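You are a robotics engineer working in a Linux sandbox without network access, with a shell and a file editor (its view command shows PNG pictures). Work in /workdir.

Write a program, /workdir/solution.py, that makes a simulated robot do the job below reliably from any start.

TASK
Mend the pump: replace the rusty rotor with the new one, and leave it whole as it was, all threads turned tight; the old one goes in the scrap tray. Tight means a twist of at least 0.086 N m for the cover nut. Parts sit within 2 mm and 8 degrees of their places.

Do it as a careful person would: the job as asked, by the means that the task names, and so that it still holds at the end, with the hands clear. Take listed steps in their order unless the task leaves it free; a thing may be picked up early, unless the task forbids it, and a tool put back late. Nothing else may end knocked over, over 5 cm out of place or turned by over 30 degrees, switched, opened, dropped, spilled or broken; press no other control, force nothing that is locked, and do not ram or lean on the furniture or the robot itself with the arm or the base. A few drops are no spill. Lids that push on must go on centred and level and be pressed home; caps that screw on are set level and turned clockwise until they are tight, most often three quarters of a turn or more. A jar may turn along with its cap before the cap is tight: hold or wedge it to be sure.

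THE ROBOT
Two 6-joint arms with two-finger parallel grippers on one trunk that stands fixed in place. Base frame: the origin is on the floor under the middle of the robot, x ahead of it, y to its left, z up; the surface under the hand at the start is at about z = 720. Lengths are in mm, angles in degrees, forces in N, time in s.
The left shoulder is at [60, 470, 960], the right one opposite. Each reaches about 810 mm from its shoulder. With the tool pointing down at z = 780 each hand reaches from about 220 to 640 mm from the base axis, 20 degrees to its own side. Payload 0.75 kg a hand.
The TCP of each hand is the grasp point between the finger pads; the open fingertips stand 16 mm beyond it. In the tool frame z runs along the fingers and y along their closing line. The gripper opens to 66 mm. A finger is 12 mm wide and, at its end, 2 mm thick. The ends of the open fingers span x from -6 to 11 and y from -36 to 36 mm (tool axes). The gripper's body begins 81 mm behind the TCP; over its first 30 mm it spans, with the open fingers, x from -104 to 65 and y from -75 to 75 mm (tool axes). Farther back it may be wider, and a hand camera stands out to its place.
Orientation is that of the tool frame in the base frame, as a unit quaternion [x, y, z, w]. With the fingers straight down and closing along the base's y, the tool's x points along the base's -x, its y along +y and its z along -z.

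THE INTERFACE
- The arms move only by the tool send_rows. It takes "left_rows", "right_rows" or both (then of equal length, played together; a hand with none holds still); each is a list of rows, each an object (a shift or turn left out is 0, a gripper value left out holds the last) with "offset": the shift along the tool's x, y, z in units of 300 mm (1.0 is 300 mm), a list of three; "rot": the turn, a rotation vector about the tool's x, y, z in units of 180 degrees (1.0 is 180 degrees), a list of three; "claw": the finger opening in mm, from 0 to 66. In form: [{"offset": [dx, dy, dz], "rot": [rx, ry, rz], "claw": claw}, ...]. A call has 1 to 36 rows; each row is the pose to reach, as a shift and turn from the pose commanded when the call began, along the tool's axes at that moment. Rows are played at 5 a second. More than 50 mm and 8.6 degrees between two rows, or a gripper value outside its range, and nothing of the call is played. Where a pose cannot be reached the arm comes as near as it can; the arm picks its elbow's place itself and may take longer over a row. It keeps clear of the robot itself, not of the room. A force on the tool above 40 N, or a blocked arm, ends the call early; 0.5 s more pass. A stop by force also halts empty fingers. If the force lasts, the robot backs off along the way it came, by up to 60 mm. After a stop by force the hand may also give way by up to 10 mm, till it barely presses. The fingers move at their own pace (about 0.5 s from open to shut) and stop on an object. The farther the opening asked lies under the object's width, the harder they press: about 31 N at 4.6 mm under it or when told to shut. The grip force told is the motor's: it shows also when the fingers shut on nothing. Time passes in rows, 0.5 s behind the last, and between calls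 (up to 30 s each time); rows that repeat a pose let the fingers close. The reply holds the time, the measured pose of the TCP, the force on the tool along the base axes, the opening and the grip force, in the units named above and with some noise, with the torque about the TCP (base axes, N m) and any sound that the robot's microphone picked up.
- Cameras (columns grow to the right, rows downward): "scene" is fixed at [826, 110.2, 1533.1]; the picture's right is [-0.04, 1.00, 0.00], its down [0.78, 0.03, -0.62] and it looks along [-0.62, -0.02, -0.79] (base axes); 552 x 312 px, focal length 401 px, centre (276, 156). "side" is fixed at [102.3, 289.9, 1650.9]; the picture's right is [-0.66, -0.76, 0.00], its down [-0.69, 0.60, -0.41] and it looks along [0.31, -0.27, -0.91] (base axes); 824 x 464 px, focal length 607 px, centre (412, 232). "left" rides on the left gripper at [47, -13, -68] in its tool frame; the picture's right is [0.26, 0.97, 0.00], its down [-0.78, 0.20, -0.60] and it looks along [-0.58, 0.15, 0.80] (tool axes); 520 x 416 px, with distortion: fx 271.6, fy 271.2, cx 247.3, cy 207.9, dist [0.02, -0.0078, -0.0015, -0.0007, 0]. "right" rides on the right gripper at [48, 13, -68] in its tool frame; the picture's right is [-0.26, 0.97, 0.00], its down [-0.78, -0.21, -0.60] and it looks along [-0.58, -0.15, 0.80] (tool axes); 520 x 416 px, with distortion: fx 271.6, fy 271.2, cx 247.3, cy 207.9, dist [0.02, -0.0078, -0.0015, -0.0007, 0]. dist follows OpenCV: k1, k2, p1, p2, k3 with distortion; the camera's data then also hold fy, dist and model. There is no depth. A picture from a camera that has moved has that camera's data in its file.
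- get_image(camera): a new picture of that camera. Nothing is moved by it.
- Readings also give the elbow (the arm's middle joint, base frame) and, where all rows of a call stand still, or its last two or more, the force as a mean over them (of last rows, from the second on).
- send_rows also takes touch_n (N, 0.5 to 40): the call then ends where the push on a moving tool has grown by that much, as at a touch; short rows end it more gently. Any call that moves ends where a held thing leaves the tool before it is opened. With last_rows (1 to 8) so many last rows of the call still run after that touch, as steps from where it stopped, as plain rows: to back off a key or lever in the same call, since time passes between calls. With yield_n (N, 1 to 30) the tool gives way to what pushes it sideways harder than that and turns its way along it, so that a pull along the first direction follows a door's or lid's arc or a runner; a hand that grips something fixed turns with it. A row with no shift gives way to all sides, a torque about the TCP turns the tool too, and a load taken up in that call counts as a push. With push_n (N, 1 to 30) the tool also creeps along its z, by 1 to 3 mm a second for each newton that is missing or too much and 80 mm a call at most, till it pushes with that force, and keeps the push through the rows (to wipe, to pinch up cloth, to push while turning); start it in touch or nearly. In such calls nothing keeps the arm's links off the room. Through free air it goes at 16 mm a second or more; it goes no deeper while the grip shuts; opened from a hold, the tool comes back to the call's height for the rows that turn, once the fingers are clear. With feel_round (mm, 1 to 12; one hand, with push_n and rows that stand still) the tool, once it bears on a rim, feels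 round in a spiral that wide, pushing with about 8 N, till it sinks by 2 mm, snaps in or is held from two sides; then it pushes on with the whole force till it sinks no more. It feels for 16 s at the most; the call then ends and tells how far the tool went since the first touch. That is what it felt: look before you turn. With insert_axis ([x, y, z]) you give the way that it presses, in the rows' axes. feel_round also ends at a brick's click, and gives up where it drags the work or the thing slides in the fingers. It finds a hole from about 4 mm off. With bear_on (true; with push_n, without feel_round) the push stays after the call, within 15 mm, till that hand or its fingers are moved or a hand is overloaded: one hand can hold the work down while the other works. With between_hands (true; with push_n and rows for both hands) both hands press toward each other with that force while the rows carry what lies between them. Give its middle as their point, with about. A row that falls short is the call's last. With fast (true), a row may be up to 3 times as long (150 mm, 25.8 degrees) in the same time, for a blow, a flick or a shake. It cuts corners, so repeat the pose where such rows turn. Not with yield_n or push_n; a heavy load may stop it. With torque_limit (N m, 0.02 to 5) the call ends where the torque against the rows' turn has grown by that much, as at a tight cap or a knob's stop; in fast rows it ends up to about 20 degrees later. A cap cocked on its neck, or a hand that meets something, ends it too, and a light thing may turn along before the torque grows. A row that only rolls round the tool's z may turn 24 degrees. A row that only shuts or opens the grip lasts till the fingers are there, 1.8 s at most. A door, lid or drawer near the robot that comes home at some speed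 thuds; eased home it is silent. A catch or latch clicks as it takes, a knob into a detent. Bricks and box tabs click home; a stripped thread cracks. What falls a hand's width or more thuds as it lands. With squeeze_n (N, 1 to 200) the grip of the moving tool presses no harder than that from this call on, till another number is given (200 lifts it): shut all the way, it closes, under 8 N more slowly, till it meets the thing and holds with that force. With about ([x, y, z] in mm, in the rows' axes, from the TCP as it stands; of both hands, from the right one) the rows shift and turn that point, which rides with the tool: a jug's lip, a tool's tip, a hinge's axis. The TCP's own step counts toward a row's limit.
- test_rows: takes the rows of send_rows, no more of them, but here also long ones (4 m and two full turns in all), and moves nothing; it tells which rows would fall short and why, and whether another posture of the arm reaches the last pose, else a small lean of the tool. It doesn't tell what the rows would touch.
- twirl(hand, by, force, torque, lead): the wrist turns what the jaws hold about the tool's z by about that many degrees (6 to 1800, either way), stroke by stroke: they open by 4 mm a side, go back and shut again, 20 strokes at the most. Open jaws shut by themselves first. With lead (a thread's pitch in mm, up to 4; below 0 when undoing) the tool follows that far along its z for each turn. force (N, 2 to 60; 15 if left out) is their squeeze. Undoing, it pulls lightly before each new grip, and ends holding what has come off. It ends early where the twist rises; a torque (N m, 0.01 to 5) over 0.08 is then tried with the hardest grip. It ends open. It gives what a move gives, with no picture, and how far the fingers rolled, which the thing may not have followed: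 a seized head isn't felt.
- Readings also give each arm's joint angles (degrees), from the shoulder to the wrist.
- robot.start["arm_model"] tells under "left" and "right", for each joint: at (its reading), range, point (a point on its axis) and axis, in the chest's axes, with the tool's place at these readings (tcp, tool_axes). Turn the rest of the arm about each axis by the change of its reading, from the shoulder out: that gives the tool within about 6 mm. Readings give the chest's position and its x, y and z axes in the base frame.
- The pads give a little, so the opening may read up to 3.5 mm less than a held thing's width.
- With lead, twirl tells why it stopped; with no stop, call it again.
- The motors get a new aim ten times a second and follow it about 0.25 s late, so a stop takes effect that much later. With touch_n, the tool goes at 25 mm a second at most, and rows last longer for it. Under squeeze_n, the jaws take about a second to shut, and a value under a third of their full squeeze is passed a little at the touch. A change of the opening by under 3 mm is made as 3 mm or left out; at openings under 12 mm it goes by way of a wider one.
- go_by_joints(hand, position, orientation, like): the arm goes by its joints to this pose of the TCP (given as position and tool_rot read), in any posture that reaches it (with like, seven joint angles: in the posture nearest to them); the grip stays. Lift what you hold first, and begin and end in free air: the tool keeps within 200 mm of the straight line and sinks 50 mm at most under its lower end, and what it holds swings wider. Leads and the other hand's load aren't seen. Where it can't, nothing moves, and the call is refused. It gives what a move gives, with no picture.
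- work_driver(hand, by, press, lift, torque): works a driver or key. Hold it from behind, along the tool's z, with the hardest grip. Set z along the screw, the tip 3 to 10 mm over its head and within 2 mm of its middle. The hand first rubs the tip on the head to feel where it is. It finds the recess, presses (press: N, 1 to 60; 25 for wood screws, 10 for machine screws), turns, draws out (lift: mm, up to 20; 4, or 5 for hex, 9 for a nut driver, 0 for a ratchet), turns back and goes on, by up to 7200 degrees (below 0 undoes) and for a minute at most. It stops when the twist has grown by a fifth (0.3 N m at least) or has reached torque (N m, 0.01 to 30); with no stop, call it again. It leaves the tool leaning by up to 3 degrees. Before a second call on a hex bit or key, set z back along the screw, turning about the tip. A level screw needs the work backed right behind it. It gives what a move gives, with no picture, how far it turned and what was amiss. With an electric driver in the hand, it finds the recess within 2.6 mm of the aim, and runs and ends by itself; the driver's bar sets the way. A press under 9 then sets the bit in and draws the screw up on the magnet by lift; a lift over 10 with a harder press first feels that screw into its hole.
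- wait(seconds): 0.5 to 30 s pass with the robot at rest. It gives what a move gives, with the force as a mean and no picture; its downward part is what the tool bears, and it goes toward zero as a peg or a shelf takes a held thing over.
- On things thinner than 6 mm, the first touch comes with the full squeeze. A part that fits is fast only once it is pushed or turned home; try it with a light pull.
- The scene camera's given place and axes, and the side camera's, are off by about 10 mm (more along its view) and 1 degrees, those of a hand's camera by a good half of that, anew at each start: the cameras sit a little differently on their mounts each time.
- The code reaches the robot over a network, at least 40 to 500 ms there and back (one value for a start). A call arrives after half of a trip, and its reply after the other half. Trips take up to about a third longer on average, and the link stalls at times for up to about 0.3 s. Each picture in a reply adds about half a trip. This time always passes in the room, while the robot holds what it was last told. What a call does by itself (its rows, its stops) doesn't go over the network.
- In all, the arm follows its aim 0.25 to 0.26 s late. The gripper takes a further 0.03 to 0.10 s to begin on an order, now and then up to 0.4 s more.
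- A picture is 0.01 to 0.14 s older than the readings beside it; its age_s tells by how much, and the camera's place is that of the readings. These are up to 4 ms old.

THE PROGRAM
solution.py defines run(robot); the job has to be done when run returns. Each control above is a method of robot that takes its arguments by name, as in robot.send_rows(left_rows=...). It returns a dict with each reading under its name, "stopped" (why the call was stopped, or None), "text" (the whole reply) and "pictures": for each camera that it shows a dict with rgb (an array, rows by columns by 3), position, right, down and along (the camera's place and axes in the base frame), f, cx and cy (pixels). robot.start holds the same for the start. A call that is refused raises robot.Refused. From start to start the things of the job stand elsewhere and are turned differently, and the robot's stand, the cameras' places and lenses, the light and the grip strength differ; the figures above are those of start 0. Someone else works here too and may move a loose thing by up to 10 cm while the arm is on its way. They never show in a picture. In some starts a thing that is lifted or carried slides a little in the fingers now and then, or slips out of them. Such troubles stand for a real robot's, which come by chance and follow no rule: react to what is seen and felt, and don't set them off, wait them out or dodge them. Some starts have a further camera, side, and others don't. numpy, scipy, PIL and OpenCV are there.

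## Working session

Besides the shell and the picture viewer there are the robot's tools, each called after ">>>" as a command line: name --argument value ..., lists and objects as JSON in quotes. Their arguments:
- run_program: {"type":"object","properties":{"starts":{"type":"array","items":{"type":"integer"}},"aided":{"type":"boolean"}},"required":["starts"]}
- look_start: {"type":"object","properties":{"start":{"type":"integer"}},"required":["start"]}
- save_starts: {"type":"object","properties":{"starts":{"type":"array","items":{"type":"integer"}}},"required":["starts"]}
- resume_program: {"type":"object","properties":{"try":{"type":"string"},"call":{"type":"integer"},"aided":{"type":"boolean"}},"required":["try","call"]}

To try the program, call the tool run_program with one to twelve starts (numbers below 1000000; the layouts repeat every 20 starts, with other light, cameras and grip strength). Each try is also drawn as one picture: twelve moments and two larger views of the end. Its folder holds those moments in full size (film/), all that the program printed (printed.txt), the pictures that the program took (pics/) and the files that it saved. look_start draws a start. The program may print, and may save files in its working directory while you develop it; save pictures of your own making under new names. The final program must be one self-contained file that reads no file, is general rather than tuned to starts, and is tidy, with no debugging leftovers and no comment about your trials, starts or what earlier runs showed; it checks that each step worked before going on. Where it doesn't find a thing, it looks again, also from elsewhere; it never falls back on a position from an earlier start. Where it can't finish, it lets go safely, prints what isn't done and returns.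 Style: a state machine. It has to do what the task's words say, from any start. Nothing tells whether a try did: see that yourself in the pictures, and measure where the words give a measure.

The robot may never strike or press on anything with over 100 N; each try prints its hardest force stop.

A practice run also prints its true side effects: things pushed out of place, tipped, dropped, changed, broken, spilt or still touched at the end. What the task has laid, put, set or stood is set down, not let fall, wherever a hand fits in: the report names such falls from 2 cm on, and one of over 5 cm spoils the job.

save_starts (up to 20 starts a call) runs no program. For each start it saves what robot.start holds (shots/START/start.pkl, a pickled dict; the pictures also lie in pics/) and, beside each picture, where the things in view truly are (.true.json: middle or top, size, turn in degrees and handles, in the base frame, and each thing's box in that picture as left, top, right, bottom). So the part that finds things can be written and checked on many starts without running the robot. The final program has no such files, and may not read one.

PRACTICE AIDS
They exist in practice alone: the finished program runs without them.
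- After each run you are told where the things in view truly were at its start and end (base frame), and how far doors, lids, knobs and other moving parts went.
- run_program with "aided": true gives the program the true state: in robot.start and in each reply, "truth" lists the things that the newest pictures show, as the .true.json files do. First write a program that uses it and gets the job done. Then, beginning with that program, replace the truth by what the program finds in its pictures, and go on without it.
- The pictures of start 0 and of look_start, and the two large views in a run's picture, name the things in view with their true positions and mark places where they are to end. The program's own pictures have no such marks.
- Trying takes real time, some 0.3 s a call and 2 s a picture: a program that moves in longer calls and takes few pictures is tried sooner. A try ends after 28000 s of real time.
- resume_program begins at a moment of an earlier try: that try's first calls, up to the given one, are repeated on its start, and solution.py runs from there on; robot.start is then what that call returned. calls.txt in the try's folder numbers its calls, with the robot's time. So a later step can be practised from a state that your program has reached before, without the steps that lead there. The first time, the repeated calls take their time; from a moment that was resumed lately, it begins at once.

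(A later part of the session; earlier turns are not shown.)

```bash
cd /workdir && cat src/c_arm.py
```

```text
# ---------------------------------------------------------------- an arm with its hand camera

UPPER_ARM = np.array([59.55, 0.0, 300.0])
FOREARM = 300.0
HAND = 199.7
JOINT_LOW = np.array([-170, -100, 22, -170, -100, -172])
JOINT_HIGH = np.array([170, 69, 175, 170, 124, 172])
BEARING = np.array([0, 1, 0.5, 0, 0, 0])


class Arm:
    """Moves one hand in the bench frame, though its joints are soft, sticky and misread.

    The calibration holds six joint offsets, a shift of the arm's foot, and the shift and turn of
    the camera on its mount. Every sight of the pump or the fingers refines it.
    """

    def __init__(self, robot, name):
        self.robot, self.name = robot, name
        self.sign = -1 if name == "left" else 1
        start = robot.start
        self.shoulder = np.add(start["arm_model"][name]["point"][1], np.round(start["chest position"]))
        self._read(start)
        self.command, self.command_known = self._forward(self.joints), False
        self.mount = inverse(self.command) @ View(start["pictures"][name]).camera
        self.held, self.grip = None, None
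        self.set_bench(pose())

    def set_bench(self, bench):
        """Work in this frame from now on, with a fresh calibration."""
        self.base = inverse(bench)
        self.calibration = np.zeros(15)
        self.doubt = spread([4, 0.7, 1, 3, 3, 4], [30, 30, 10], [8] * 3, [0.7] * 3)

    # Kinematics and readings

    def _forward(self, joints):
        axes = turn_z(self.sign * joints[0]) @ turn_y(joints[1])
        place = self.shoulder + axes @ UPPER_ARM
        axes = axes @ turn_y(joints[2])
        place = place + axes[:, 2] * FOREARM
        axes = axes @ turn_z(self.sign * joints[3]) @ turn_y(joints[4]) @ turn_z(self.sign * joints[5])
        return pose(place + axes[:, 2] * HAND, axes)

    def _backward(self, tool):
        """The joint angles for a pose, or for each of a stack of poses."""
        x, y, z = (tool[..., :3, 3] - HAND * tool[..., :3, 2] - self.shoulder).T
        upper, crank = norm(UPPER_ARM), np.arctan2(UPPER_ARM[0], UPPER_ARM[2])
        bend = np.arccos(np.clip((x * x + y * y + z * z - upper ** 2 - FOREARM ** 2) / (2 * upper * FOREARM), -1, 1))
        lean = np.arctan2(np.hypot(x, y), z) - np.arctan2(FOREARM * np.sin(bend), upper + FOREARM * np.cos(bend))
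        swing = np.arctan2(y, x)
        forearm = Rotation.from_euler("ZY", np.array([swing, lean + bend]).T)
        rest = (forearm.inv().as_matrix() @ tool[..., :3, :3]).T
        return np.degrees([self.sign * swing, lean - crank, bend + crank,
                           self.sign * np.arctan2(rest[2, 1], rest[2, 0]), np.arccos(np.clip(rest[2, 2], -1, 1)),
                           self.sign * np.arctan2(rest[1, 2], -rest[0, 2])]).T

    def _slopes(self, joints):
        here = self._forward(joints)
        return np.array([difference(self._forward(joints + step), here) for step in np.eye(6) * 1e-3]).T * 1e3

    def _read(self, reply):
        """Take in a reply; the tool's pose sharpens the coarsely rounded joint angles."""
        self.reply = {key: value for key, value in reply.items() if key != "pictures"}
        joints = np.delete(reply[self.name + "_joint angles"], 2)
        tool = pose(reply[self.name + "_position"], Rotation.from_quat(reply[self.name + "_tool_rot"]).as_matrix())
        slopes = self._slopes(joints)
        error = difference(tool, self._forward(joints))
        self.joints = joints + np.linalg.solve(slopes.T @ slopes + 4 * np.eye(6), slopes.T @ error)
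        self.opening = reply[self.name + "_width"]
        self.pull, self.twist = -reply[self.name + "_contact_force"][2], reply[self.name + "_torque"][2]

    def _tool(self, calibration, joints):
        return pose(calibration[6:9]) @ self.base @ self._forward(joints + calibration[:6])

    def _lens(self, calibration):
        return nudged(self.mount, calibration[9:])

    @property
    def tool(self):
        """Where the tool truly is."""
        return self._tool(self.calibration, self.joints)

    def joints_for(self, goal):
        return wrap(self._backward(inverse(pose(self.calibration[6:9]) @ self.base) @ goal) - self.calibration[:6])

    def reaches(self, goal, spare=0.0):
        joints = self.joints_for(goal)
        return np.all((joints > JOINT_LOW + spare) & (joints < JOINT_HIGH - spare * (np.arange(6) == 5)), axis=-1)

    def within_reach(self, goal):
        """The pose drawn toward the shoulder, and off the wrist's stop, as far as needed."""
        inward = unit((apply(self.base, self.shoulder) - goal[:3, 3]) * [1, 1, 0])
        for _ in range(100):
            if self.joints_for(goal)[2] < JOINT_LOW[2] + 8:
                goal = pose(5 * inward) @ goal
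        excess = self.joints_for(goal)[5] - np.clip(self.joints_for(goal)[5], JOINT_LOW[5] + 1, JOINT_HIGH[5] - 1)
        return turned(goal, -self.sign * excess)

    def roll_left(self, way, tool=None):
        """How far the wrist can roll on, counter-clockwise for way 1 and clockwise for -1."""
        return JOINT_HIGH[5] + way * self.sign * (self.joints if tool is None else self.joints_for(tool))[5]

    def upright(self, place, yaw=0.0):
        """The tool pointing down at a place, turned by yaw from the robot's forward direction."""
        return pose(place, turn_z(yaw + yaw_of(self.base)) @ DOWN)

    # Motion

    def _friction(self, joints):
        """How far each joint sags from its command, and half the band in which it sticks."""
        tool = self._forward(joints)
        sag = 0.00285 * norm((tool[:3, 3] - self.shoulder)[:2])
        return np.array([0, sag, 0.42, 0, 0, 0]), np.array([0.1, 0.42 + sag / 2, 0.33, 0.1, 0.1, 0.15])

    def _play(self, changes, opening=None, **options):
        """Shift and turn the command in its own axes, row by row; tells whether all rows ran."""
        rows = [{"offset": (row[:3] / 300).tolist(), "rot": (row[3:] / 180).tolist()} for row in changes]
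        if opening is not None:
            rows[0]["claw"] = float(np.clip(opening, 0, 66))
        self._read(self.robot.send_rows(**{self.name + "_rows": rows}, **options))
        self.command = self.command @ nudged(pose(), changes[-1])
        ran = not self.reply["stopped"] and "out of reach" not in self.reply["text"]
        if not ran:
            self.command = self._forward(self.joints - 0.75 * self._friction(self.joints)[0])
            self.command_known = False
        if self.held and not -3.5 < self.opening - self.held.hold.width < 6:
            part = self.release()
            part.lost, part.dropped, part.seated = True, True, False
            raise Trouble(f"the {part.name} slipped out of the fingers")
        return ran

    def _send(self, path, **options):
        """Command the poses of these joint angles in turn; the first is neared in steps if it is far."""
        def change_to(joints):
            return difference(inverse(self.command) @ self._forward(joints), pose())

        first = change_to(path[0])
        steps = int(max(norm(first[:3]) / 49, norm(first[3:]) / 8.5)) + 1
        near = steps == 1 or self._play(np.outer(np.arange(1, steps) / steps, first))
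        return near and self._play([change_to(joints) for joints in path], **options)

    def _aim(self, joints, course):
        """The command under which the arm, moving on this course, has these joint angles."""
        sag, band = self._friction(joints)
        return joints - sag + band * np.clip(course / 0.15, -1, 1)

    def roll(self, angle, pace=20.0, **options):
        """Turn the wrist alone, counter-clockwise as seen from behind the hand."""
        angles = np.r_[np.linspace(0, angle, int(abs(angle) / pace) + 2)[1:], angle]
        return self._play(np.outer(angles, [0, 0, 0, 0, 0, -1]), **options)

    def anchor(self):
        """In free air, replace a command that a stop has left unknown by a known one."""
        if self.command_known:
            return
        joints = self._aim(self.joints, 0)
        command = self._forward(joints)
        with suppress(self.robot.Refused):
            self._read(self.robot.go_by_joints(
                hand=self.name, position=command[:3, 3].tolist(), like=np.insert(joints, 2, 0).tolist(),
                orientation=Rotation.from_matrix(command[:3, :3]).as_quat().tolist()))
            self.command, self.command_known = command, not self.reply["stopped"]

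    def move(self, goal, pace=20.0, opening=None):
        """Go straight to a pose, to within a few millimetres, by pace mm a row."""
        if not self.reaches(goal):
            raise Trouble(f"the {self.name} hand can't reach that far")
        twist = self.sign * (self.joints[5] - self.joints_for(goal)[5])
        going = abs(twist) < 100 or self.roll(twist - 40 * np.sign(twist))
        start = self.tool
        change = difference(goal, start)
        count = int(max(norm(change[:3]) / pace, norm(change[3:]) / 6)) + 1
        path = np.array([self.joints_for(nudged(start, change * share)) for share in np.linspace(0, 1, count + 1)])
        aims = [self._aim(joints, course * count) for joints, course in zip(path[1:], np.diff(path, axis=0))]
        for first in range(0, count, 35):
            piece = aims[first:first + 35]
            going = going and self._send(piece + piece[-1:], opening=opening)
        if not going:
            raise Trouble(f"the {self.name} hand was stopped on its way")

    def correct(self, goal, press=0.0):
        """One feedback step toward a near pose, stepping over each joint's sticking band.

        With press, shoulder and elbow don't steer but bear down by that many degrees more.
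        """
        weights = np.array([3, 3, 0 if press else 3, 1.5, 1.5, 4])
        slopes = self._slopes(self.joints) * weights[:, None] * (BEARING * press == 0)
        error = difference(self._forward(self.joints_for(goal)), self._forward(self.joints))
        step = np.linalg.solve(slopes.T @ slopes + 2 * np.eye(6), slopes.T @ (error * weights))
        sag, band = self._friction(self.joints)
        command = self._backward(self.command)
        slack = np.maximum(band - np.sign(step) * (command + sag - self.joints), 0)
        command += slack * np.clip(step / [0.04, 0.15, 0.15, 0.15, 0.1, 0.2], -1, 1) ** 3 + press * BEARING
        shares = np.r_[np.linspace(0, 1, int(abs(error[2]) / 2) + 2)[1:], 1]
        if not self._send(command + 0.85 * np.outer(shares, step)):
            raise Trouble(f"the {self.name} hand was stopped")

    def settle(self, goal, across=0.5, height=1.5, tries=10):
        """Correct until the tool rests at the goal, or on something; tells whether it is at the goal."""
        for attempt in range(tries):
            error, leeway = difference(goal, self.tool), 1 + max(attempt - 3, 0) / 6
            if max(norm(error[:2]) / across, abs(error[2]) / height, norm(error[3:]) / 1.2) < leeway:
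                return True
            if self.pressing() > 1:
                break
            self.correct(goal)
        return False

    def lift(self, height, pull, step=7.0):
        """Creep straight up, pulling with at most so many newtons; tells whether the hand got there."""
        start = self.tool
        for _ in range(int(2 * height / step) + 8):
            risen = self.tool[2, 3] - start[2, 3]
            if risen > height or self.pull > pull:
                break
            self.correct(raised(start, risen + step))
        return risen > height

    def lower(self, goal, step=3.0, across=0.7):
        """Creep straight down to the goal; tells whether something bore the hand before that."""
        stuck = 0
        for _ in range(50):
            error = difference(goal, self.tool)
            if error[2] > -0.7 or stuck >= 3:
                break
            drop = min(step if norm(error[:2]) < across else 1.5, -error[2])
            self.correct(raised(goal, -error[2] - drop), 0.25 * bool(stuck))
            sunk = goal[2, 3] - self.tool[2, 3] - error[2]
            if sunk < 1.3 and self.pull < -9:
                stuck += 2
            else:
                stuck = stuck + 1 if sunk < 0.4 and (stuck or self.pressing() > 0) else 0
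        return stuck >= 3

    def wiggle(self, radius, twist):
        """Circle once with the fingertips, twisting to and fro, under the push that the hand has."""
        command, phases = self._backward(self.command), np.arange(12) * np.pi / 6
        slopes = np.linalg.pinv(self._slopes(self.joints) * (BEARING == 0))
        changes = np.zeros((14, 6))
        changes[:12, :2], changes[:12, 5] = circle(radius, corners=12), twist * np.sin(2 * phases)
        self._send(command + changes @ slopes.T)

    def pressing(self):
        """By how many degrees the shoulder's command bears down beyond its sticking band."""
        return self._backward(self.command)[1] - self._aim(self.joints, 1)[1]

    def relax(self, push=0.0):
        """Centre each joint in its sticking band; a push of 1 or -1 just about sinks or lifts the hand."""
        self._send([self._aim(self.joints, 0) + push * self._friction(self.joints)[1] * (BEARING > 0)])

    def jaws(self, opening):
        """Set the fingers; a stop halts them, so the order is then given once more."""
        if not any(self._play(np.zeros((3, 6)), opening) for _ in range(2)):
            raise Trouble(f"the {self.name} fingers were stopped")

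    def release(self):
        """Count the held part as left where it is now, and give it."""
        part, self.held = self.held, None
        part.pose = self.tool @ self.grip
        return part

    # Sight

    def _camera(self, view, calibration):
        return self._tool(calibration, view.joints) @ self._lens(calibration)

    def look(self):
        view = View(self.robot.get_image(camera=self.name)["pictures"][self.name])
        view.joints = self.joints
        view.camera = self._camera(view, self.calibration)
        view.maps["free"] = view.beside(finger_bulk(self.opening), 2, self._lens(self.calibration))
        return view

    def sight_fingers(self):
        """Find the camera's place on the hand from the fingers at three openings."""
        shots = []
        for opening in (20, 42, 66):
            self.jaws(opening)
            view = View(self.robot.get_image(camera=self.name)["pictures"][self.name])
            shots.append((view, fingers(self.opening, colour="dark"), self._lens))
        shifts = grid(np.arange(-18, 19, 1.5), np.arange(-18, 19, 1.5), np.arange(-28, 29, 4)) @ self.mount[:3, :3].T
        contrast = 0
        for view, solids, _ in shots:
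            dark = cv2.GaussianBlur((view.maps["value"] < 90).astype(np.float32), (0, 0), 2)
            for _, points, outward, _ in visible_edges(view, solids, self.mount):
                for side in (-1, 1):
                    probes = (points + 2 * side * outward)[::4] - shifts[:, None]
                    contrast = contrast - side * view.sample(dark, view.project(probes, self.mount)).sum(1)
        guess = np.r_[self.calibration[:9], shifts[np.argmax(contrast)], 0, 0, 0]
        fit = Fit(shots, self.calibration, self.doubt, (10, 6, 3, 2), guess)
        if fit.score > 0.6:
            self.calibration, self.doubt = fit.values, fit.covariance
        return fit.score > 0.6

    def sight_pump(self, view, solids, search=0):
        """Refine the calibration on the pump, sought up to search mm from where it should be."""
        shots = [(view, solids, functools.partial(self._camera, view))]
        doubt = self.doubt + spread([0, 0.02, 0.03, 0.08, 0.08, 0.1], [0.25] * 3, [0] * 6)
        fits = [Fit(shots, self.calibration, doubt, (8, 4, 2, 2))]
        steps = np.arange(-search, search + 1, 2.5)
        shifts = grid(steps, steps, [0])
        for roll in np.arange(-search, search + 1, 30) / 5 if search else ():
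            guess = self.calibration + roll * np.eye(15)[5]
            view.camera = self._camera(view, guess)
            guess[6:9] -= shifts[pump_likeness(view, shifted_poses(shifts)).argmax()]
            fits.append(Fit(shots, self.calibration, doubt, (16, 12, 8, 8, 5, 3, 2, 2), guess))
        fit = max(fits, key=lambda fit: fit.hits * fit.score)
        found = fit.score > 0.5 and fit.hits > 50
        if found:
            self.calibration, self.doubt = fit.values, fit.covariance
        view.camera = self._camera(view, self.calibration)
        return found

    def recalibrate(self, views, solids, calibration, doubt):
        """Begin anew from an earlier calibration, and fit it to all views at once; tells whether they agree."""
        shots = [(view, solids, functools.partial(self._camera, view)) for view in views]
        fit = Fit(shots, calibration, doubt, (8, 5, 3, 2, 2), self.calibration)
        self.calibration, self.doubt = fit.values, fit.covariance
        for view in views:
            view.camera = self._camera(view, self.calibration)
        return fit.score > 0.65
```

```bash
cd /workdir && sed -n 1,400p src/e_job.py
```

```text
# ---------------------------------------------------------------- the skills

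NARROW = (2, 2, 2)
NEAR = (6, 4, 2, 2)
FAR = (12, 8, 5, 3, 2, 2)
IN_PLACE = [0.3, 0.3, 0.1, 0.1, 0.1, 0.5]
STANDING = [4, 4, 0.1, 0.1, 0.1, 8]
ASKEW = [4, 4, 4, 8, 8, 8]
IN_HAND = [0.7, 0.3, 2.5, 0.5, 4, 1.5]
ROTOR_LEEWAY = 5
TIGHT_TWIST = 0.16
PINCH_TURN = 5  # how far beyond whole turns a nut goes till it has that twist
LOOKOUT_RANGE = np.array([110, 220])
BACKED_OFF = pose([0, 0, -70])


class Mechanic:
    """Knows where the things are, and how to look for them, carry them and turn them."""

    def __init__(self, robot):
        self.robot = robot
        self.nuts, self.cover, self.old, self.new = make_parts()
        self.parts = [self.cover, self.old, self.new, *self.nuts]
        self.tray = Thing("scrap tray", TRAY, 180, bulk=TRAY_BULK)
        self.things = [self.tray, *self.parts]
        self.obstacles = []
        self.arms = [Arm(robot, name) for name in ("right", "left")]
        self.working = list(self.arms)
        self.table = TableMap()
        self.hemmed_in = None

    # What is where

    def scenery(self, without=None):
        """All known solids; the seated cover and the housing, unless a lost cover may hide it, are landmarks."""
        for arm in self.arms:
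            if arm.held:
                arm.held.pose = arm.tool @ arm.grip
        landmark = COVER[0] if self.cover.seated else None
        housing = [solid.at(pose(), solid.flat and self.cover.lost) for solid in HOUSING]
        return housing + [solid.at(thing.pose, solid is not landmark) for thing in self.things
                          if thing is not without and not thing.lost for solid in thing.bulk]

    def room(self, without=None, more=()):
        right, left = (arm.calibration[6:9] + apply(arm.base, arm.shoulder) for arm in self.arms)
        body = ROBOT_BODY.at(pose((right + left) / 2 * [1, 1, 0], turn_z(heading(left - right) - 90)))
        return Room(self.table.bare, [*self.scenery(without), *self.obstacles, body, *more])

    def look(self, arm, search=0):
        """Take a picture with a hand, and set the arm right by the pump if it shows."""
        view = arm.look()
        view.shows_pump = arm.sight_pump(view, self.scenery(), search)
        return view

    def look_round(self, arm, place):
        """Four views from above a place, with the wrist rolled on in between."""
        goal = arm.within_reach(arm.upright(place))
        way = 1 if arm.roll_left(1) > arm.roll_left(-1) else -1
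        self.travel(arm, turned(goal, way * (307 - arm.roll_left(way, goal))), None if arm.held else 66)
        views = []
        while len(views) < 4:
            if views and not arm.roll(90 * way):
                raise Trouble(f"the {arm.name} hand was stopped")
            views.append(self.look(arm))
            if arm.held:
                views[-1].maps["free"] *= views[-1].beside([apply(arm.tool @ arm.grip, arm.held.corners)], 8)
        return views

    def calibrate(self, arm):
        """Set an arm right by views of its fingers and of the pump; gives those of the pump and the table."""
        self.travel(arm, arm.within_reach(arm.upright([-15, -55 * arm.sign, 165])))
        if not arm.sight_fingers():
            raise Trouble(f"the {arm.name} camera doesn't show the fingers")
        by_fingers = arm.calibration, arm.doubt
        views = [self.look(arm, 60)]
        if not views[0].shows_pump:
            raise Trouble("the pump isn't where it seemed to be")
        for x, y, z, yaw in ((-10, 50, 150, 80), (-15, 50, 135, 0), (-20, 0, 160, -70)):
            arm.move(arm.within_reach(arm.upright([x, -y * arm.sign, z], yaw * arm.sign)))
            views.append(self.look(arm, 15))
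        views += self.look_round(arm, [-30, -150 * arm.sign, 200])
        if not arm.recalibrate(views, self.scenery(), *by_fingers):
            raise Trouble(f"the {arm.name} camera's views of the pump don't agree")
        return views

    def best_fit(self, thing, views, guesses, doubt, reaches=NEAR, axes=np.eye(3)):
        """The best fit from some guesses; a shiny thing is also sought narrowly, lest its highlights mislead."""
        others = self.scenery(thing)
        fits = (fit_pose(views, thing.solids + [solid.at(inverse(guess), True) for solid in others],
                         guess, doubt, steps, axes)
                for guess in guesses for steps in [reaches] + [NARROW] * thing.shiny)
        return max(fits, key=lambda fit: fit.hits * fit.score)

    def sight(self, thing, views, doubt, reaches=NEAR, axes=np.eye(3), guesses=None):
        """Fit a thing's pose anew; tells whether it is about where it was thought to be."""
        fit = self.best_fit(thing, views, guesses or [thing.pose], doubt, reaches, axes)
        if fit.score > 0.4:
            thing.pose = fit.pose
        return fit.score > 0.4

    def sight_loose(self, part, view, reaches=NEAR):
        """Sight a part that rests on something, and may be turned otherwise than it seemed."""
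        return self.sight(part, [view], STANDING, reaches, guesses=[turned(part.pose, yaw) for yaw in (0, -15, 15, 30)])

    def is_gone(self, thing, views):
        """Whether the views show a thing's place without the thing."""
        fit = self.best_fit(thing, views, [thing.pose], [2, 2, 1.5, 1, 1, 5])
        return fit.visible > 40 and fit.hits < 0.33 * fit.visible

    def props(self, thing, within):
        """How high whatever might bear a thing stands, up to some distance from each cell of the table."""
        tops = np.maximum(tops_of(self.scenery(thing)), 22 * ~self.table.bare)
        return cv2.dilate(tops, np.ones((int(2 * within / CELL),) * 2))

    def guesses(self, thing, views, rests, within):
        """Yield likely poses of a thing: first in one of these rests on some surface, then propped up anyhow."""
        tops = tops_of(self.scenery(thing))
        away = np.linalg.norm(TABLE[..., :2] - thing.middle()[:2], axis=2)
        near = (depth_within(~self.table.bare) < 25 + thing.radius / 2) & (away < within)
        places = np.r_[TABLE[near], (TABLE + tops[..., None] * UP)[near & (tops > 0)]]
        over_seat = grid([], [], []) if thing.seat is None else thing.seat[:3, 3] + grid([0], [0], range(24))
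        corners = apply(thing.pose, thing.corners)
        sunk = (tops[cells(corners)] - corners[:, 2]).max()
        resting = [raised(thing.pose, sunk * (abs(sunk) < 6))]
        resting += likely_poses(views, thing.solids, thing.headings(pose()), over_seat, 3)
        for rest in rests:
            rough = likely_poses(views, thing.solids, thing.headings(rest), places, 30)
            resting += shaken_home(views, thing.solids, rough, [2, 2, 0, 0, 0, 7], 10)
        yield resting
        props = self.props(thing, thing.radius)
        near &= (away < 130) & (TABLE[..., :2] % 6 == 0).all(2)
        places = np.vstack([TABLE[near & (props + thing.radius * (props > 0) > z - 8)] + z * UP
                            for z in range(6, 100, 6)])
        rough = likely_poses(views, thing.solids, thing.all_turns(), places, 60, 2.5)
        yield shaken_home(views, thing.solids, rough, [2, 2, 2, 7, 7, 7], 10)

    def merit(self, thing, views, fit):
        """How well a fit shows a thing, best where the table was bare; 0 if it is sunk in something or floats."""
        corners, core = apply(fit.pose, thing.corners), apply(fit.pose, np.outer((1, 1.7), thing.centre))
        below = self.props(thing, 8)[cells(corners)]
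        sunk = corners[:, 2].min() < -4 or any(solid.contains(point) for solid in HOUSING[:3] for point in core)
        if sunk or (corners[:, 2] - below).min() > 8:
            return 0
        hits = fit.hits
        if thing is self.cover:  # its outline is the same from both sides, so its boss has to tell
            boss = fit_pose(views, BOSS, fit.pose, IN_PLACE, (2,))
            hits += boss.hits - boss.visible / 4
        return hits / max(fit.visible, 220) * (1 + 0.25 * np.mean(below == 0))

    def find(self, thing, views, within=np.inf, upright=False):
        """Search views for a thing, up to some distance from where it was; tells whether it shows."""
        others = [part for part in self.parts if part not in (thing, self.cover) and not part.lost]
        views = [view.without([apply(part.pose, part.corners) for part in others]) for view in views]
        best, best_merit = None, thing.least_score
        for guesses in self.guesses(thing, views, thing.rests[:1] if upright else thing.rests, within):
            for guess in guesses + [guess @ pose(8 * UP, DOWN) for guess in guesses if thing is self.cover]:
                fit = self.best_fit(thing, views, [guess], STANDING, NEAR[1:])
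                askew = self.best_fit(thing, views, [fit.pose], ASKEW, FAR[1:])
                merits = self.merit(thing, views, fit), self.merit(thing, views, askew) - 0.05
                change = difference(askew.pose, fit.pose)
                if max(merits) > best_merit:
                    propped = merits[1] > merits[0] + 0.05 and (change[2] > 3 or norm(change[3:5]) > 5)
                    best, best_merit = (askew if propped else fit).pose, max(merits)
            if upright or best_merit > thing.least_score + 0.1:
                break
        if best is not None:
            thing.pose = turned(best, 180 * (thing is self.cover and best[:3, 0] @ thing.pose[:3, 0] < 0))
        return best is not None

    def seek(self, thing, views):
        """Look for a lost thing: in these views, then where it last was, then all over the table."""
        def look_at(place, height):
            arm = min(self.arms, key=lambda arm: (not arm.held, 60 * (arm not in self.working) + arm.sign * place[1]))
            place = place - np.clip(norm(place) - 110, 0, 50) * unit(place)
            return self.look_round(arm, np.r_[place / max(norm(place / LOOKOUT_RANGE), 1), height])

        stations = [(thing.middle()[:2], 160), ((-40, -200), 190), ((-40, 200), 190), ((-100, 0), 200), ((90, 0), 200)]
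        for station in stations + [None]:
            if self.find(thing, views):
                close = look_at(thing.middle()[:2], 165)
                if self.find(thing, close, 25):
                    thing.lost = thing.hidden = False
                    return close
            if station:
                views = look_at(np.array(station[0], float), station[1]) + views[:8]
        thing.hidden = True
        return []

    def note_seated(self, part):
        """Tell from its pose whether a part sits in its place; a nut does once it is on its stud."""
        error = difference(part.pose, part.seat)
        height, tilt = (10, 6) if part in self.nuts else (1.3, 2.7)
        part.seated = norm(error[:2]) < 2 and error[2] < height and tilt_of(part.pose) < tilt

    def in_tray(self, part):
        return bool(np.all(np.abs(apply(inverse(self.tray.pose), part.middle())) < [64, 54, 45]))

    def sight_held(self, arm):
        """See how the held part sits in the fingers by now; it may have slid down or turned in them."""
        part = arm.held
        view = self.look(arm)
        part.pose = arm.tool @ arm.grip
        guesses = [raised(part.pose, -slide) for slide in np.arange(0, np.clip(part.overhang(arm.tool) - 3, 1, 25), 7)]
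        guesses += [turned(part.pose, yaw) for yaw in (-8, 8, -16, 16, -25, 25) if part not in self.nuts]
        if self.sight(part, [view], IN_HAND, FAR, arm.tool[:3, :3], guesses):
            arm.grip = inverse(arm.tool) @ part.pose
        return view

    # Moving about

    def park(self, arm):
        self.travel(arm, arm.upright(apply(arm.base, [300, -arm.sign * 400, 1010])), 66, alone=False)
        self.working.remove(arm)

    def travel(self, arm, goal, opening=None, alone=True):
        """Go to a pose in free air over whatever is in the way, with the other arm parked."""
        for other in [other for other in self.working if alone and other is not arm]:
            self.park(other)
        self.working += [arm] * (arm not in self.working)
        start = arm.tool
        marks = [goal]
        if self.table.bare is not None:
            room = self.room(self.arms[0].held or self.arms[1].held)
            points = hand_points(round(max(arm.opening, opening or 0)))
            if arm.held:
                points = np.r_[points, apply(arm.grip, arm.held.corners[::3])]
            change = difference(goal, start)
            if abs(arm.joints_for(goal)[5] - arm.joints[5]) > 20:
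                points = np.vstack([points @ turn_z(angle) for angle in range(0, 360, 20)])
            way = [nudged(start, change * share) for share in np.linspace(0, 1, int(norm(change[:3]) / 8) + 2)]
            lacking = np.array([12 - room.clearance(apply(mark, points), 1) for mark in way])
            if lacking.max() > 4:
                level = max(mark[2, 3] + lack for mark, lack in zip(way, lacking) if lack > 0)
                marks = [arm.within_reach(raised(end, level - end[2, 3])) for end in (start, goal)
                         if level > end[2, 3] + 2] + marks
        for mark in marks:
            if norm(difference(mark, arm.tool)[:2]) > 20:
                arm.anchor()
            arm.move(mark, 12 if arm.held else 20, opening if mark is goal else None)

    # Picking and placing

    def spots_for(self, part, more=()):
        """Where a part that is out of the pump may be set down on the table."""
        return self.room(part, more).free_spots(part, part.rests[:1], near=part.seat[:2, 3])

    def tray_spots(self):
        room = self.room(self.old)
        floor = room.heights[cells(self.tray.pose[:3, 3])]
        return room.free_spots(self.old, self.old.rests, floor, self.tray.pose[:2, 3], apart=20)

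    def arrange(self, part, goals, into_seat=False):
        """Choose the arm, grasp and goal for a part; if need be it is first stood elsewhere on the table."""
        for _ in range(4):
            try:
                arm, grasp, goal, direct = self.room(part).route(self.arms, part, goals, into_seat)
            except Trouble:
                self.hemmed_in = None if part.on_pump() or self.in_tray(part) else part
                raise
            if direct:
                return arm, grasp, goal
            self.take(arm, part, grasp)
            self.set_down(arm, goal)
        raise Trouble(f"the {part.name} can't be brought to its place")

    def reach_for(self, arm, part, grasp):
        """Bring the open fingers down round a part, looking at it on the way."""
        above = part.overhang(part.pose @ grasp) + 8
        self.travel(arm, raised(part.pose @ grasp, above + 20), part.hold.opening)
        for height, reaches in ((above, FAR), (0, NEAR)):
            view = self.look(arm)
            if part.seated:
                self.sight(part, [view], IN_PLACE)
            elif not self.sight_loose(part, view, reaches) and self.is_gone(part, [view]):
                part.lost = True
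                raise Trouble(f"the {part.name} is no longer where it was")
            arm.move(raised(part.pose @ grasp, height), 3)
        self.sight(part, [self.look(arm)], IN_PLACE if part.seated else STANDING)

    def grip(self, arm, part, grasp):
        """Shut the fingers on a part; they draw it into their middle."""
        for _ in range(4):
            if not arm.settle(part.pose @ grasp, 0.8, 1.4) or arm.pull < -12:
                arm.relax(-0.5)
            arm.jaws(part.hold.width - 12)
            if abs(arm.opening / part.hold.width - 1) < 0.105:
                grip = inverse(arm.tool) @ part.pose
                arm.held, arm.grip = part, pose([0, -apply(grip, part.hold.point)[1], 0]) @ grip
                return
            arm.jaws(part.hold.opening)
            if part in self.nuts and part.seated:
                self.sight_nut(arm, part, 30)
            elif not (part.seated or self.sight_loose(part, self.look(arm))):
                break
        raise Trouble(f"the fingers missed the {part.name}")

    def take(self, arm, part, grasp):
        """Pick a part up, drawing it straight off if it is on the pump."""
        self.reach_for(arm, part, grasp)
        self.grip(arm, part, grasp)
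        if not part.on_pump():
            arm.move(raised(arm.tool, 20), 3)
        elif not arm.lift(42 if part is self.cover else 27, 28):
            raise Trouble(f"the {part.name} is stuck")
        part.seated = False
        self.sight_held(arm)

    def let_go(self, arm):
        """Open the fingers and rise clear of the part."""
        arm.relax(0.5)
        part = arm.release()
        arm.jaws(part.hold.opening)
        arm.move(raised(arm.tool, part.overhang(arm.tool) + 15), 4)

    def touch_down(self, arm, goal):
        """Lower the held part till the surface bears it."""
        arm.move(raised(goal, 10) @ inverse(arm.grip), 4)
        self.sight_held(arm)
        tool = goal @ inverse(arm.grip)
        arm.move(raised(tool, 3), 2)
        arm.lower(raised(tool, -10), across=3)
        self.sight_held(arm)
        if not -8 < arm.held.pose[2, 3] - goal[2, 3] < 5:
            raise Trouble(f"the {arm.held.name} doesn't come to stand at the right height")

    def set_down(self, arm, goal):
        """Stand the held part on the table or in the tray; a spot that won't take it is shunned from then on."""
        part = arm.held
        self.travel(arm, raised(goal, 34) @ inverse(arm.grip))
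        view = self.sight_held(arm)
        if part is self.old and norm(goal[:2, 3] - self.tray.pose[:2, 3]) < 60:
            self.tray.lost = self.is_gone(self.tray, [view])
            if self.tray.lost:
                raise Trouble("the scrap tray is no longer where it was")
        try:
            self.touch_down(arm, goal)
        except Trouble:
            if arm.held:
                self.obstacles.append(Solid(circle(4, goal[:2, 3]), 0, TRAY_FLOOR + 1))
            raise
        self.let_go(arm)
        part.pose = nudged(goal, difference(part.pose, goal) * [1, 1, 0, 0, 0, 1])
        if not self.sight_loose(part, self.look(arm)):
            part.lost = True
            raise Trouble(f"the {part.name} didn't stay as it was set down")

    def easiest(self, arm, spots, then=pose()):
        """The spot that suits the held part best, with room for the hand to move on by then."""
        room, tools = self.room(arm.held), np.reshape([spot for spot, _ in spots], (-1, 4, 4)) @ inverse(arm.grip)
        costs = [cost for _, cost in spots]
        for change in (pose(), then) if spots else ():
            costs = costs + room.strain(arm, tools @ change, arm.held.hold.opening) / 2
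        if not np.isfinite(costs).any():
            raise Trouble(f"there is no room for the {arm.held.name}")
        return spots[np.argmin(costs)][0]

    def hand_over(self, giver, taker, grasp):
        """Let the other hand take the held cover by its boss; whichever hand is left empty withdraws."""
        cover, rim_hold = self.cover, self.cover.hold
        cover.hold = cover.holds[0]
        try:
            self.travel(taker, cover.pose @ grasp @ BACKED_OFF, cover.hold.opening, alone=False)
            for gap in (35, 15, 0):
                if not self.sight(cover, [self.look(taker)], ASKEW, FAR):
                    raise Trouble(f"the {taker.name} camera doesn't show the cover")
                giver.grip = inverse(giver.tool) @ cover.pose
                taker.move(cover.pose @ grasp @ pose(-gap * UP), 4)
            self.grip(taker, cover, grasp)
            giver.release()
        finally:
            idle, opening = (giver, rim_hold.opening) if taker.held else (taker, cover.hold.opening)
            cover.hold = cover.hold if taker.held else rim_hold
            idle.jaws(opening)
            idle.move(idle.tool @ BACKED_OFF, 4)
            self.park(idle)

    def insert(self, arm, goal, entry, play, twist):
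        """Lower the held part to a pose in the pump; it first meets it entry mm higher up."""
        part = arm.held
        self.travel(arm, raised(goal, entry + 18) @ inverse(arm.grip))
        self.sight_held(arm)
        arm.move(raised(goal, entry + 6) @ inverse(arm.grip), 2)
        self.sight_held(arm)
        arm.settle(raised(goal, entry + 2.5) @ inverse(arm.grip), 0.5, 2)
        for radius in (0, 1.0, 1.6, 2.2, 1.6, 2.8):
            if radius:
                arm.wiggle(radius, twist * radius)
            arm.lower(raised(goal, -4) @ inverse(arm.grip))
            self.sight_held(arm)
            if part.pose[2, 3] < goal[2, 3] + play:
                part.seated = True
                return
        raise Trouble(f"the {part.name} doesn't go into its place")

    def leave_seated(self, arm, goal):
        """Let go of an inserted part, and see that it sits right."""
        part = arm.held
        part.lost = True
        self.let_go(arm)
        part.pose, part.seated = goal, False
```

```bash
cd /workdir && sed -n 400,760p src/e_job.py
```

```text
        part.pose, part.seated = goal, False
        if self.sight(part, [self.look(arm)], [0.5, 0.5, 1, 1.5, 1.5, 4], FAR[1:]):
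            part.lost = False
            self.note_seated(part)
        if not part.seated:
            raise Trouble(f"the {part.name} doesn't sit right")

    # Nuts

    def sight_nut(self, arm, nut, doubt):
        """See how high a nut sits on its stud and how it is turned, which is known within doubt."""
        nut.pose = pose([*nut.seat[:2, 3], np.clip(nut.pose[2, 3], COVER_TOP, 71)], turn_z(yaw_of(nut.pose)))
        guesses = [turned(raised(nut.pose, height), yaw) for height in (0, -2.5, 2.5)
                   for yaw in range(-30, 30, 10) if abs(yaw) <= doubt]
        on_stud = [0.2, 0.2, 1.0, 0.1, 0.1, min(doubt, 5)]
        return self.sight(nut, [self.look(arm)], on_stud, (4, 3, 2, 2), guesses=guesses)

    def wound_up(self, arm, nut, way):
        """The grasp of a nut from which the wrist can turn it farthest: way 1 undoes, -1 tightens."""
        grasps = nut.hold.grasps[nut.hold.straight & arm.reaches(nut.pose @ nut.hold.grasps, 2)]
        if not len(grasps):
            raise Trouble("a nut is out of reach")
        return max(grasps, key=lambda grasp: arm.roll_left(way, nut.pose @ grasp))

    def grip_nut(self, nut, way):
        """Take a nut that is on its stud by its flats; gives the arm."""
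        arm = self.room(nut).route(self.arms, nut, [(nut.pose, 0)], True)[0]
        self.travel(arm, raised(nut.pose @ self.wound_up(arm, nut, way), 28), nut.hold.opening + 6)
        nut.lost = not self.sight_nut(arm, nut, 30)
        if nut.lost:
            raise Trouble("a nut isn't on its stud")
        for height, pace in ((14, 4), (0, 2)):
            grasp = self.wound_up(arm, nut, way)
            arm.move(raised(nut.pose @ grasp, height), pace, nut.hold.width + 12)
            self.sight_nut(arm, nut, 3)
        self.grip(arm, nut, grasp)
        return arm

    def regrip(self, arm, nut, way):
        """Let go of a nut, wind the wrist back, and take it by its flats again."""
        arm.release()
        arm.relax()
        arm.jaws(nut.hold.width + 12)
        grasp = self.wound_up(arm, nut, way)
        arm.roll(way * (arm.roll_left(way) - arm.roll_left(way, nut.pose @ grasp)))
        self.sight_nut(arm, nut, 1.5)
        self.grip(arm, nut, grasp)

    def unscrew(self, arm, nut):
        """Turn the held nut up its stud until a light pull lifts it off."""
        for stroke in range(14):
            arm.relax(-0.6)
            arm.roll(min(arm.roll_left(1), 300))
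            if (stroke >= 7 or nut.pose[2, 3] > COVER_TOP + 7.3) and arm.lift(8, 8):
                nut.seated = False
                self.sight_held(arm)
                return
            self.regrip(arm, nut, 1)
        raise Trouble("a nut doesn't come off")

    def screw_down(self, arm, nut):
        """Run the held nut down its stud until the twist reads tight."""
        idle = [0.0]
        for _ in range(14):
            arm.relax(1.1 if (arm.tool @ arm.grip)[2, 3] > COVER_TOP + 5 else 0.3)
            while arm.roll_left(-1) > 30:
                pace = 5 if (arm.tool @ arm.grip)[2, 3] < COVER_TOP + 3.5 else 15
                if arm.roll(-min(arm.roll_left(-1) - 25, 34 * pace), pace, torque_limit=0.08):
                    idle.append(arm.twist)
                elif self.tighten(arm, TIGHT_TWIST + max(np.median(idle) - 0.03, 0)):
                    return
            self.regrip(arm, nut, -1)
        raise Trouble("a nut doesn't get tight")

    def tighten(self, arm, twist):
        """Turn on in small steps; tells whether the twist got this high."""
        twists = [0.0]
        arm.relax()
        for _ in range(7):
            arm.roll(-3, 3)
            twists.append(arm.twist)
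            if np.mean(twists[-2:]) > twist:
                print(f"A nut is turned to {np.mean(twists[-2:]):.2f} N m.")
                return True
        return False


# ---------------------------------------------------------------- the state machine

SETBACKS_PER_STATE = 8


class Job(Mechanic):
    """Each state does its work and names the next one; a trouble leads to the state recover."""

    def __init__(self, robot):
        super().__init__(robot)
        self.state = "survey"
        self.setbacks = Counter()
        self.trouble = None

    def run(self):
        while self.state:
            self.step()

    def step(self):
        try:
            self.state = getattr(self, self.state)()
        except Exception as trouble:
            print(f"Setback in {self.state}: {trouble}")
            self.trouble = str(trouble)
            self.setbacks[self.state] += 1
            self.state = "recover" if self.setbacks[self.state] <= SETBACKS_PER_STATE else "finish"

    def loose_parts(self):
        return [part for part in self.parts if not (part.lost or part.seated)]

    def strays(self):
        return [part for part in self.loose_parts() if part.on_pump() and not part.overturned()]

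    def closed(self):
        """Whether the cover is back on; till then it may lie over a lost nut."""
        return self.new.seated and self.cover.seated

    def work_left(self):
        """The states that still have work to do, in their order."""
        opening = not self.new.seated
        needs = {"take_nut_off": opening and any(nut.seated for nut in self.nuts),
                 "take_cover_off": opening and self.cover.seated,
                 "scrap_old_rotor": self.old.seated or self.old.dropped or not self.in_tray(self.old),
                 "fit_new_rotor": opening,
                 "turn_rotor_home": not opening and abs(self.new.turn_from_seat()) > ROTOR_LEEWAY,
                 "put_cover_on": not self.closed(),
                 "put_nut_on": not all(nut.tight for nut in self.nuts)}
        return [state for state, needed in needs.items() if needed]

    def survey(self):
        """Find the pump, set both arms right by it, and look over the table."""
        self.table = TableMap()
        views = [View(picture) for picture in self.robot.start["pictures"].values()]
        if self.setbacks:
            for arm in self.arms:
                arm.set_bench(pose())
            arm = self.arms[self.setbacks["survey"] % 2]
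            views = self.look_round(arm, [330, -30 * arm.sign * self.setbacks["survey"], 1030])
            self.park(arm)
            views += [View(self.robot.get_image(camera=name)["pictures"][name])
                      for name in ("scene", "side") if name in self.robot.start["pictures"]]
        bench = find_pump(views, 720)
        for arm in self.arms:
            arm.set_bench(bench)
        views = [view for arm in self.arms for view in self.calibrate(arm)]
        self.table.update(views, self.scenery())
        for thing in (self.tray, self.new):
            thing.lost = not self.find(thing, views, upright=True)
        self.table.update(views, self.scenery())
        roll = Thing("kitchen roll", KITCHEN_ROLL, 360)  # as grey as the table, so the map misses it
        guesses = likely_poses(views, roll.solids, [pose()], TABLE[::2, ::2].reshape(-1, 3), 12, 1.8)
        if self.sight(roll, views, STANDING, FAR, guesses=guesses):
            self.obstacles = [Solid(circle(62), 0, 235).at(roll.pose)]
        return "check"

    def check(self):
        """See that the loose things are where they were, find those that aren't, and choose the next step."""
        arm = self.working[-1]
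        views = self.look_round(arm, [0, 0, 170])
        for thing in self.things:
            if not (thing.lost or thing.seated or thing is arm.held):
                thing.lost = self.is_gone(thing, views)
        for thing in self.things:
            if thing.lost and (self.closed() or not thing.hidden) and (thing is self.tray or not arm.held):
                views += self.seek(thing, views)
                if thing in self.parts and not thing.lost:
                    self.note_seated(thing)
        self.table.update(views, self.scenery())
        missing = [thing for thing in self.things if thing.lost and (thing not in self.nuts or self.closed())]
        if missing:
            self.trouble = f"the {missing[0].name} is nowhere to be seen"
        if arm.held or self.strays():
            return "clear_away"
        if missing:
            return "finish"
        if self.hemmed_in:
            return "push_clear"
        if any(part.overturned() for part in self.loose_parts()):
            return "turn_cover_over" if self.cover.overturned() else "turn_nut_over"
        return (self.work_left() + ["finish"])[0]

    def take_nut_off(self):
        nut = next(nut for nut in self.nuts if nut.seated)
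        kept = self.room(self.cover).route(self.arms, self.cover, self.spots_for(self.cover), False)[2]
        arm = self.grip_nut(nut, 1)
        self.unscrew(arm, nut)
        self.set_down(arm, self.easiest(arm, self.spots_for(nut, [COVER[0].at(kept)])))
        return "check"

    def take_cover_off(self):
        arm, grasp, goal = self.arrange(self.cover, self.spots_for(self.cover))
        self.take(arm, self.cover, grasp)
        self.set_down(arm, goal)
        return "check"

    def scrap_old_rotor(self):
        """Set the rusty rotor down in the tray; one that has fallen in is picked up once more if it can be."""
        self.old.dropped = False
        arm, grasp, goal = self.arrange(self.old, self.tray_spots())
        self.take(arm, self.old, grasp)
        self.set_down(arm, goal)
        return "check"

    def fit_new_rotor(self):
        """Lower the new rotor in mesh with the ring's teeth, however the ring stands."""
        arm, grasp, goal = self.arrange(self.new, [(turned(self.new.seat, yaw), 0) for yaw in range(0, 360, 90)], True)
        self.travel(arm, raised(goal @ grasp, 40), 66)
        view = self.look(arm)
        ring = max((fit_pose([view], RING, pose([0, ECCENTRICITY, BODY_TOP], turn_z(yaw)), [0.4, 0.4, 0.3, 0.3, 0.3, 6])
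                    for yaw in range(-36, 36, 9)), key=lambda fit: fit.score)
        goal = turned(goal, 1.25 * wrap(yaw_of(ring.pose), 72))
        self.take(arm, self.new, grasp)
        self.insert(arm, goal, 14, 2.5, 2.5)
        self.leave_seated(arm, goal)
        return "check"

    def turn_rotor_home(self):
        """Turn the new rotor in the pump, and the ring with it, till it stands as the old one did."""
        arm, grasp, _ = self.arrange(self.new, [(self.new.pose, 0)], True)
        self.reach_for(arm, self.new, grasp)
        self.grip(arm, self.new, grasp)
        arm.relax()
        arm.roll(-self.new.turn_from_seat(), 3)
        self.leave_seated(arm, self.new.seat)
        if abs(self.new.turn_from_seat()) > ROTOR_LEEWAY:
            raise Trouble("the new rotor is still turned from its place")
        return "check"

    def put_cover_on(self):
        arm, grasp, goal = self.arrange(self.cover, [(self.cover.seat, 0)], True)
        self.travel(arm, raised(goal @ grasp, 45), 66)
        self.look(arm)
        self.take(arm, self.cover, grasp)
        self.insert(arm, goal, 38, 2.5, 1.0)
        self.leave_seated(arm, goal)
        return "check"

    def put_nut_on(self):
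        nut = next(nut for nut in self.nuts if not nut.tight)
        if nut.seated:
            arm = self.grip_nut(nut, -1)
        else:
            starts = [turned(raised(nut.seat, 7.5), yaw) for yaw in range(PINCH_TURN, 360, 60)]
            arm, grasp, _ = self.arrange(nut, [(start, 0) for start in starts], True)
            self.take(arm, nut, grasp)
            goal = max(starts, key=lambda start: arm.reaches(start @ grasp, 6) * arm.roll_left(-1, start @ grasp))
            self.insert(arm, goal, 4.5, 2.2, 0)
        self.screw_down(arm, nut)
        self.let_go(arm)
        if not self.sight_nut(arm, nut, 30):
            raise Trouble("a nut isn't on its stud")
        if nut.pose[2, 3] > COVER_TOP + 3.5:
            self.unscrew(self.grip_nut(nut, 1), nut)
            raise Trouble("a nut jams on its stud")
        nut.tight = True
        return "check"

    def clear_away(self):
        """Set down a part that is left in the hand, or has fallen onto the pump."""
        arm = self.working[-1]
        part = arm.held or self.strays()[0]
        spots = [(spot, cost + 3 + tilt_of(spot) / 10) for spot, cost in self.room(part).free_spots(part, part.rests)]
        if part is self.old and not self.tray.lost:
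            spots += self.tray_spots()
        if not arm.held:
            arm, grasp, _ = self.arrange(part, spots)
            self.take(arm, part, grasp)
        self.set_down(arm, self.easiest(arm, spots))
        return "check"

    def push_clear(self):
        """Push a part that no hand can grasp where it lies out into the open."""
        part, self.hemmed_in = self.hemmed_in, None
        arm, first, last = self.room(part).push(self.arms, part)
        self.travel(arm, raised(first, 65), 0)
        self.look(arm)
        arm.move(first, 3)
        arm.settle(first, 1.5)
        part.lost = True
        arm.move(last, 2)
        arm.move(raised(last, 65), 5)
        return "check"

    def turn_cover_over(self):
        """Bring the overturned cover upright by passing it from hand to hand, as low as can be."""
        def taker_costs(place):
            tools = place @ by_boss.grasps
            return sum(room.strain(taker, tools @ change, by_boss.opening) / 2 for change in (pose(), BACKED_OFF))

        cover, by_boss, room = self.cover, self.cover.holds[0], self.room(self.cover)
        on_end = [raised(cover.lying(tilt, roll), z) for tilt, roll, z in grid((70, 90, 110), (90, 270), (15, 60, 120))]
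        spots = [(spot, cost + spot[2, 3] / 15) for spot, cost in room.free_spots(cover, on_end, apart=70)]
        giver, grasp, _ = self.arrange(cover, spots)
        taker = next(arm for arm in self.arms if arm is not giver)
        self.take(giver, cover, grasp)
        spots = [(spot, cost + taker_costs(spot).min()) for spot, cost in spots if giver.sign * spot[1, 2] > 0.5]
        self.travel(giver, self.easiest(giver, spots, BACKED_OFF) @ inverse(giver.grip))
        self.sight_held(giver)
        self.hand_over(giver, taker, by_boss.grasps[taker_costs(cover.pose).argmin()])
        self.sight_held(taker)
        self.set_down(taker, self.easiest(taker, self.spots_for(cover)))
        return "check"

    def turn_nut_over(self):
        """Tip an overturned nut past its balance, low over the table, and draw the hand away."""
        nut = next(part for part in self.loose_parts() if part.overturned())
        rolls = round(heading(nut.pose[2, :2] * [-1, 1]), -1) + np.array([0, 60, 120])
        rests = [raised(nut.lying(tilt, roll), 6) for tilt in (20, 35, 50, 100) for roll in rolls]
        spots = [(spot, cost + tilt_of(spot) / 6) for spot, cost in self.room(nut).free_spots(nut, rests)]
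        arm, grasp, _ = self.arrange(nut, spots)
        self.take(arm, nut, grasp)
        back = pose([0, 0, -15])
        tool = self.easiest(arm, spots, back) @ inverse(arm.grip)
        self.travel(arm, raised(tool, 25))
        arm.lower(raised(tool, -3), across=3)
        arm.relax()
        arm.release().lost = True
        arm.jaws(nut.hold.opening)
        arm.move(raised(arm.tool @ back, 8), 3)
        arm.move(raised(arm.tool, 40), 5)
        return "check"

    def recover(self):
        """Get the hand free of the work, with the part that it holds unless that is fast."""
        if self.table.bare is None:
            return "survey"
        for arm in self.working:
            if arm.held and (arm.held.seated or not arm.lift(45, 28)):
                self.let_go(arm)
            if not arm.held:
                arm.jaws(max(arm.opening, 26))
                arm.move(arm.within_reach(raised(arm.tool, max(130 - arm.tool[2, 3], 5))), 8)
        return "check"

    def finish(self):
        """Leave the hands empty and clear, and tell what isn't done."""
        for arm in list(self.working):
            with suppress(Exception):
                if arm.held:
                    arm.lower(raised(arm.tool, -arm.tool[2, 3]), 6, 3)
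                    self.let_go(arm)
            with suppress(Exception):
                self.park(arm)
        if self.work_left():
            print(f"Stopped, as {self.trouble}. Not done:", ", ".join(self.work_left()).replace("_", " "))
        else:
            print("The pump is mended.")
        return None


def run(robot):
    Job(robot).run()
```

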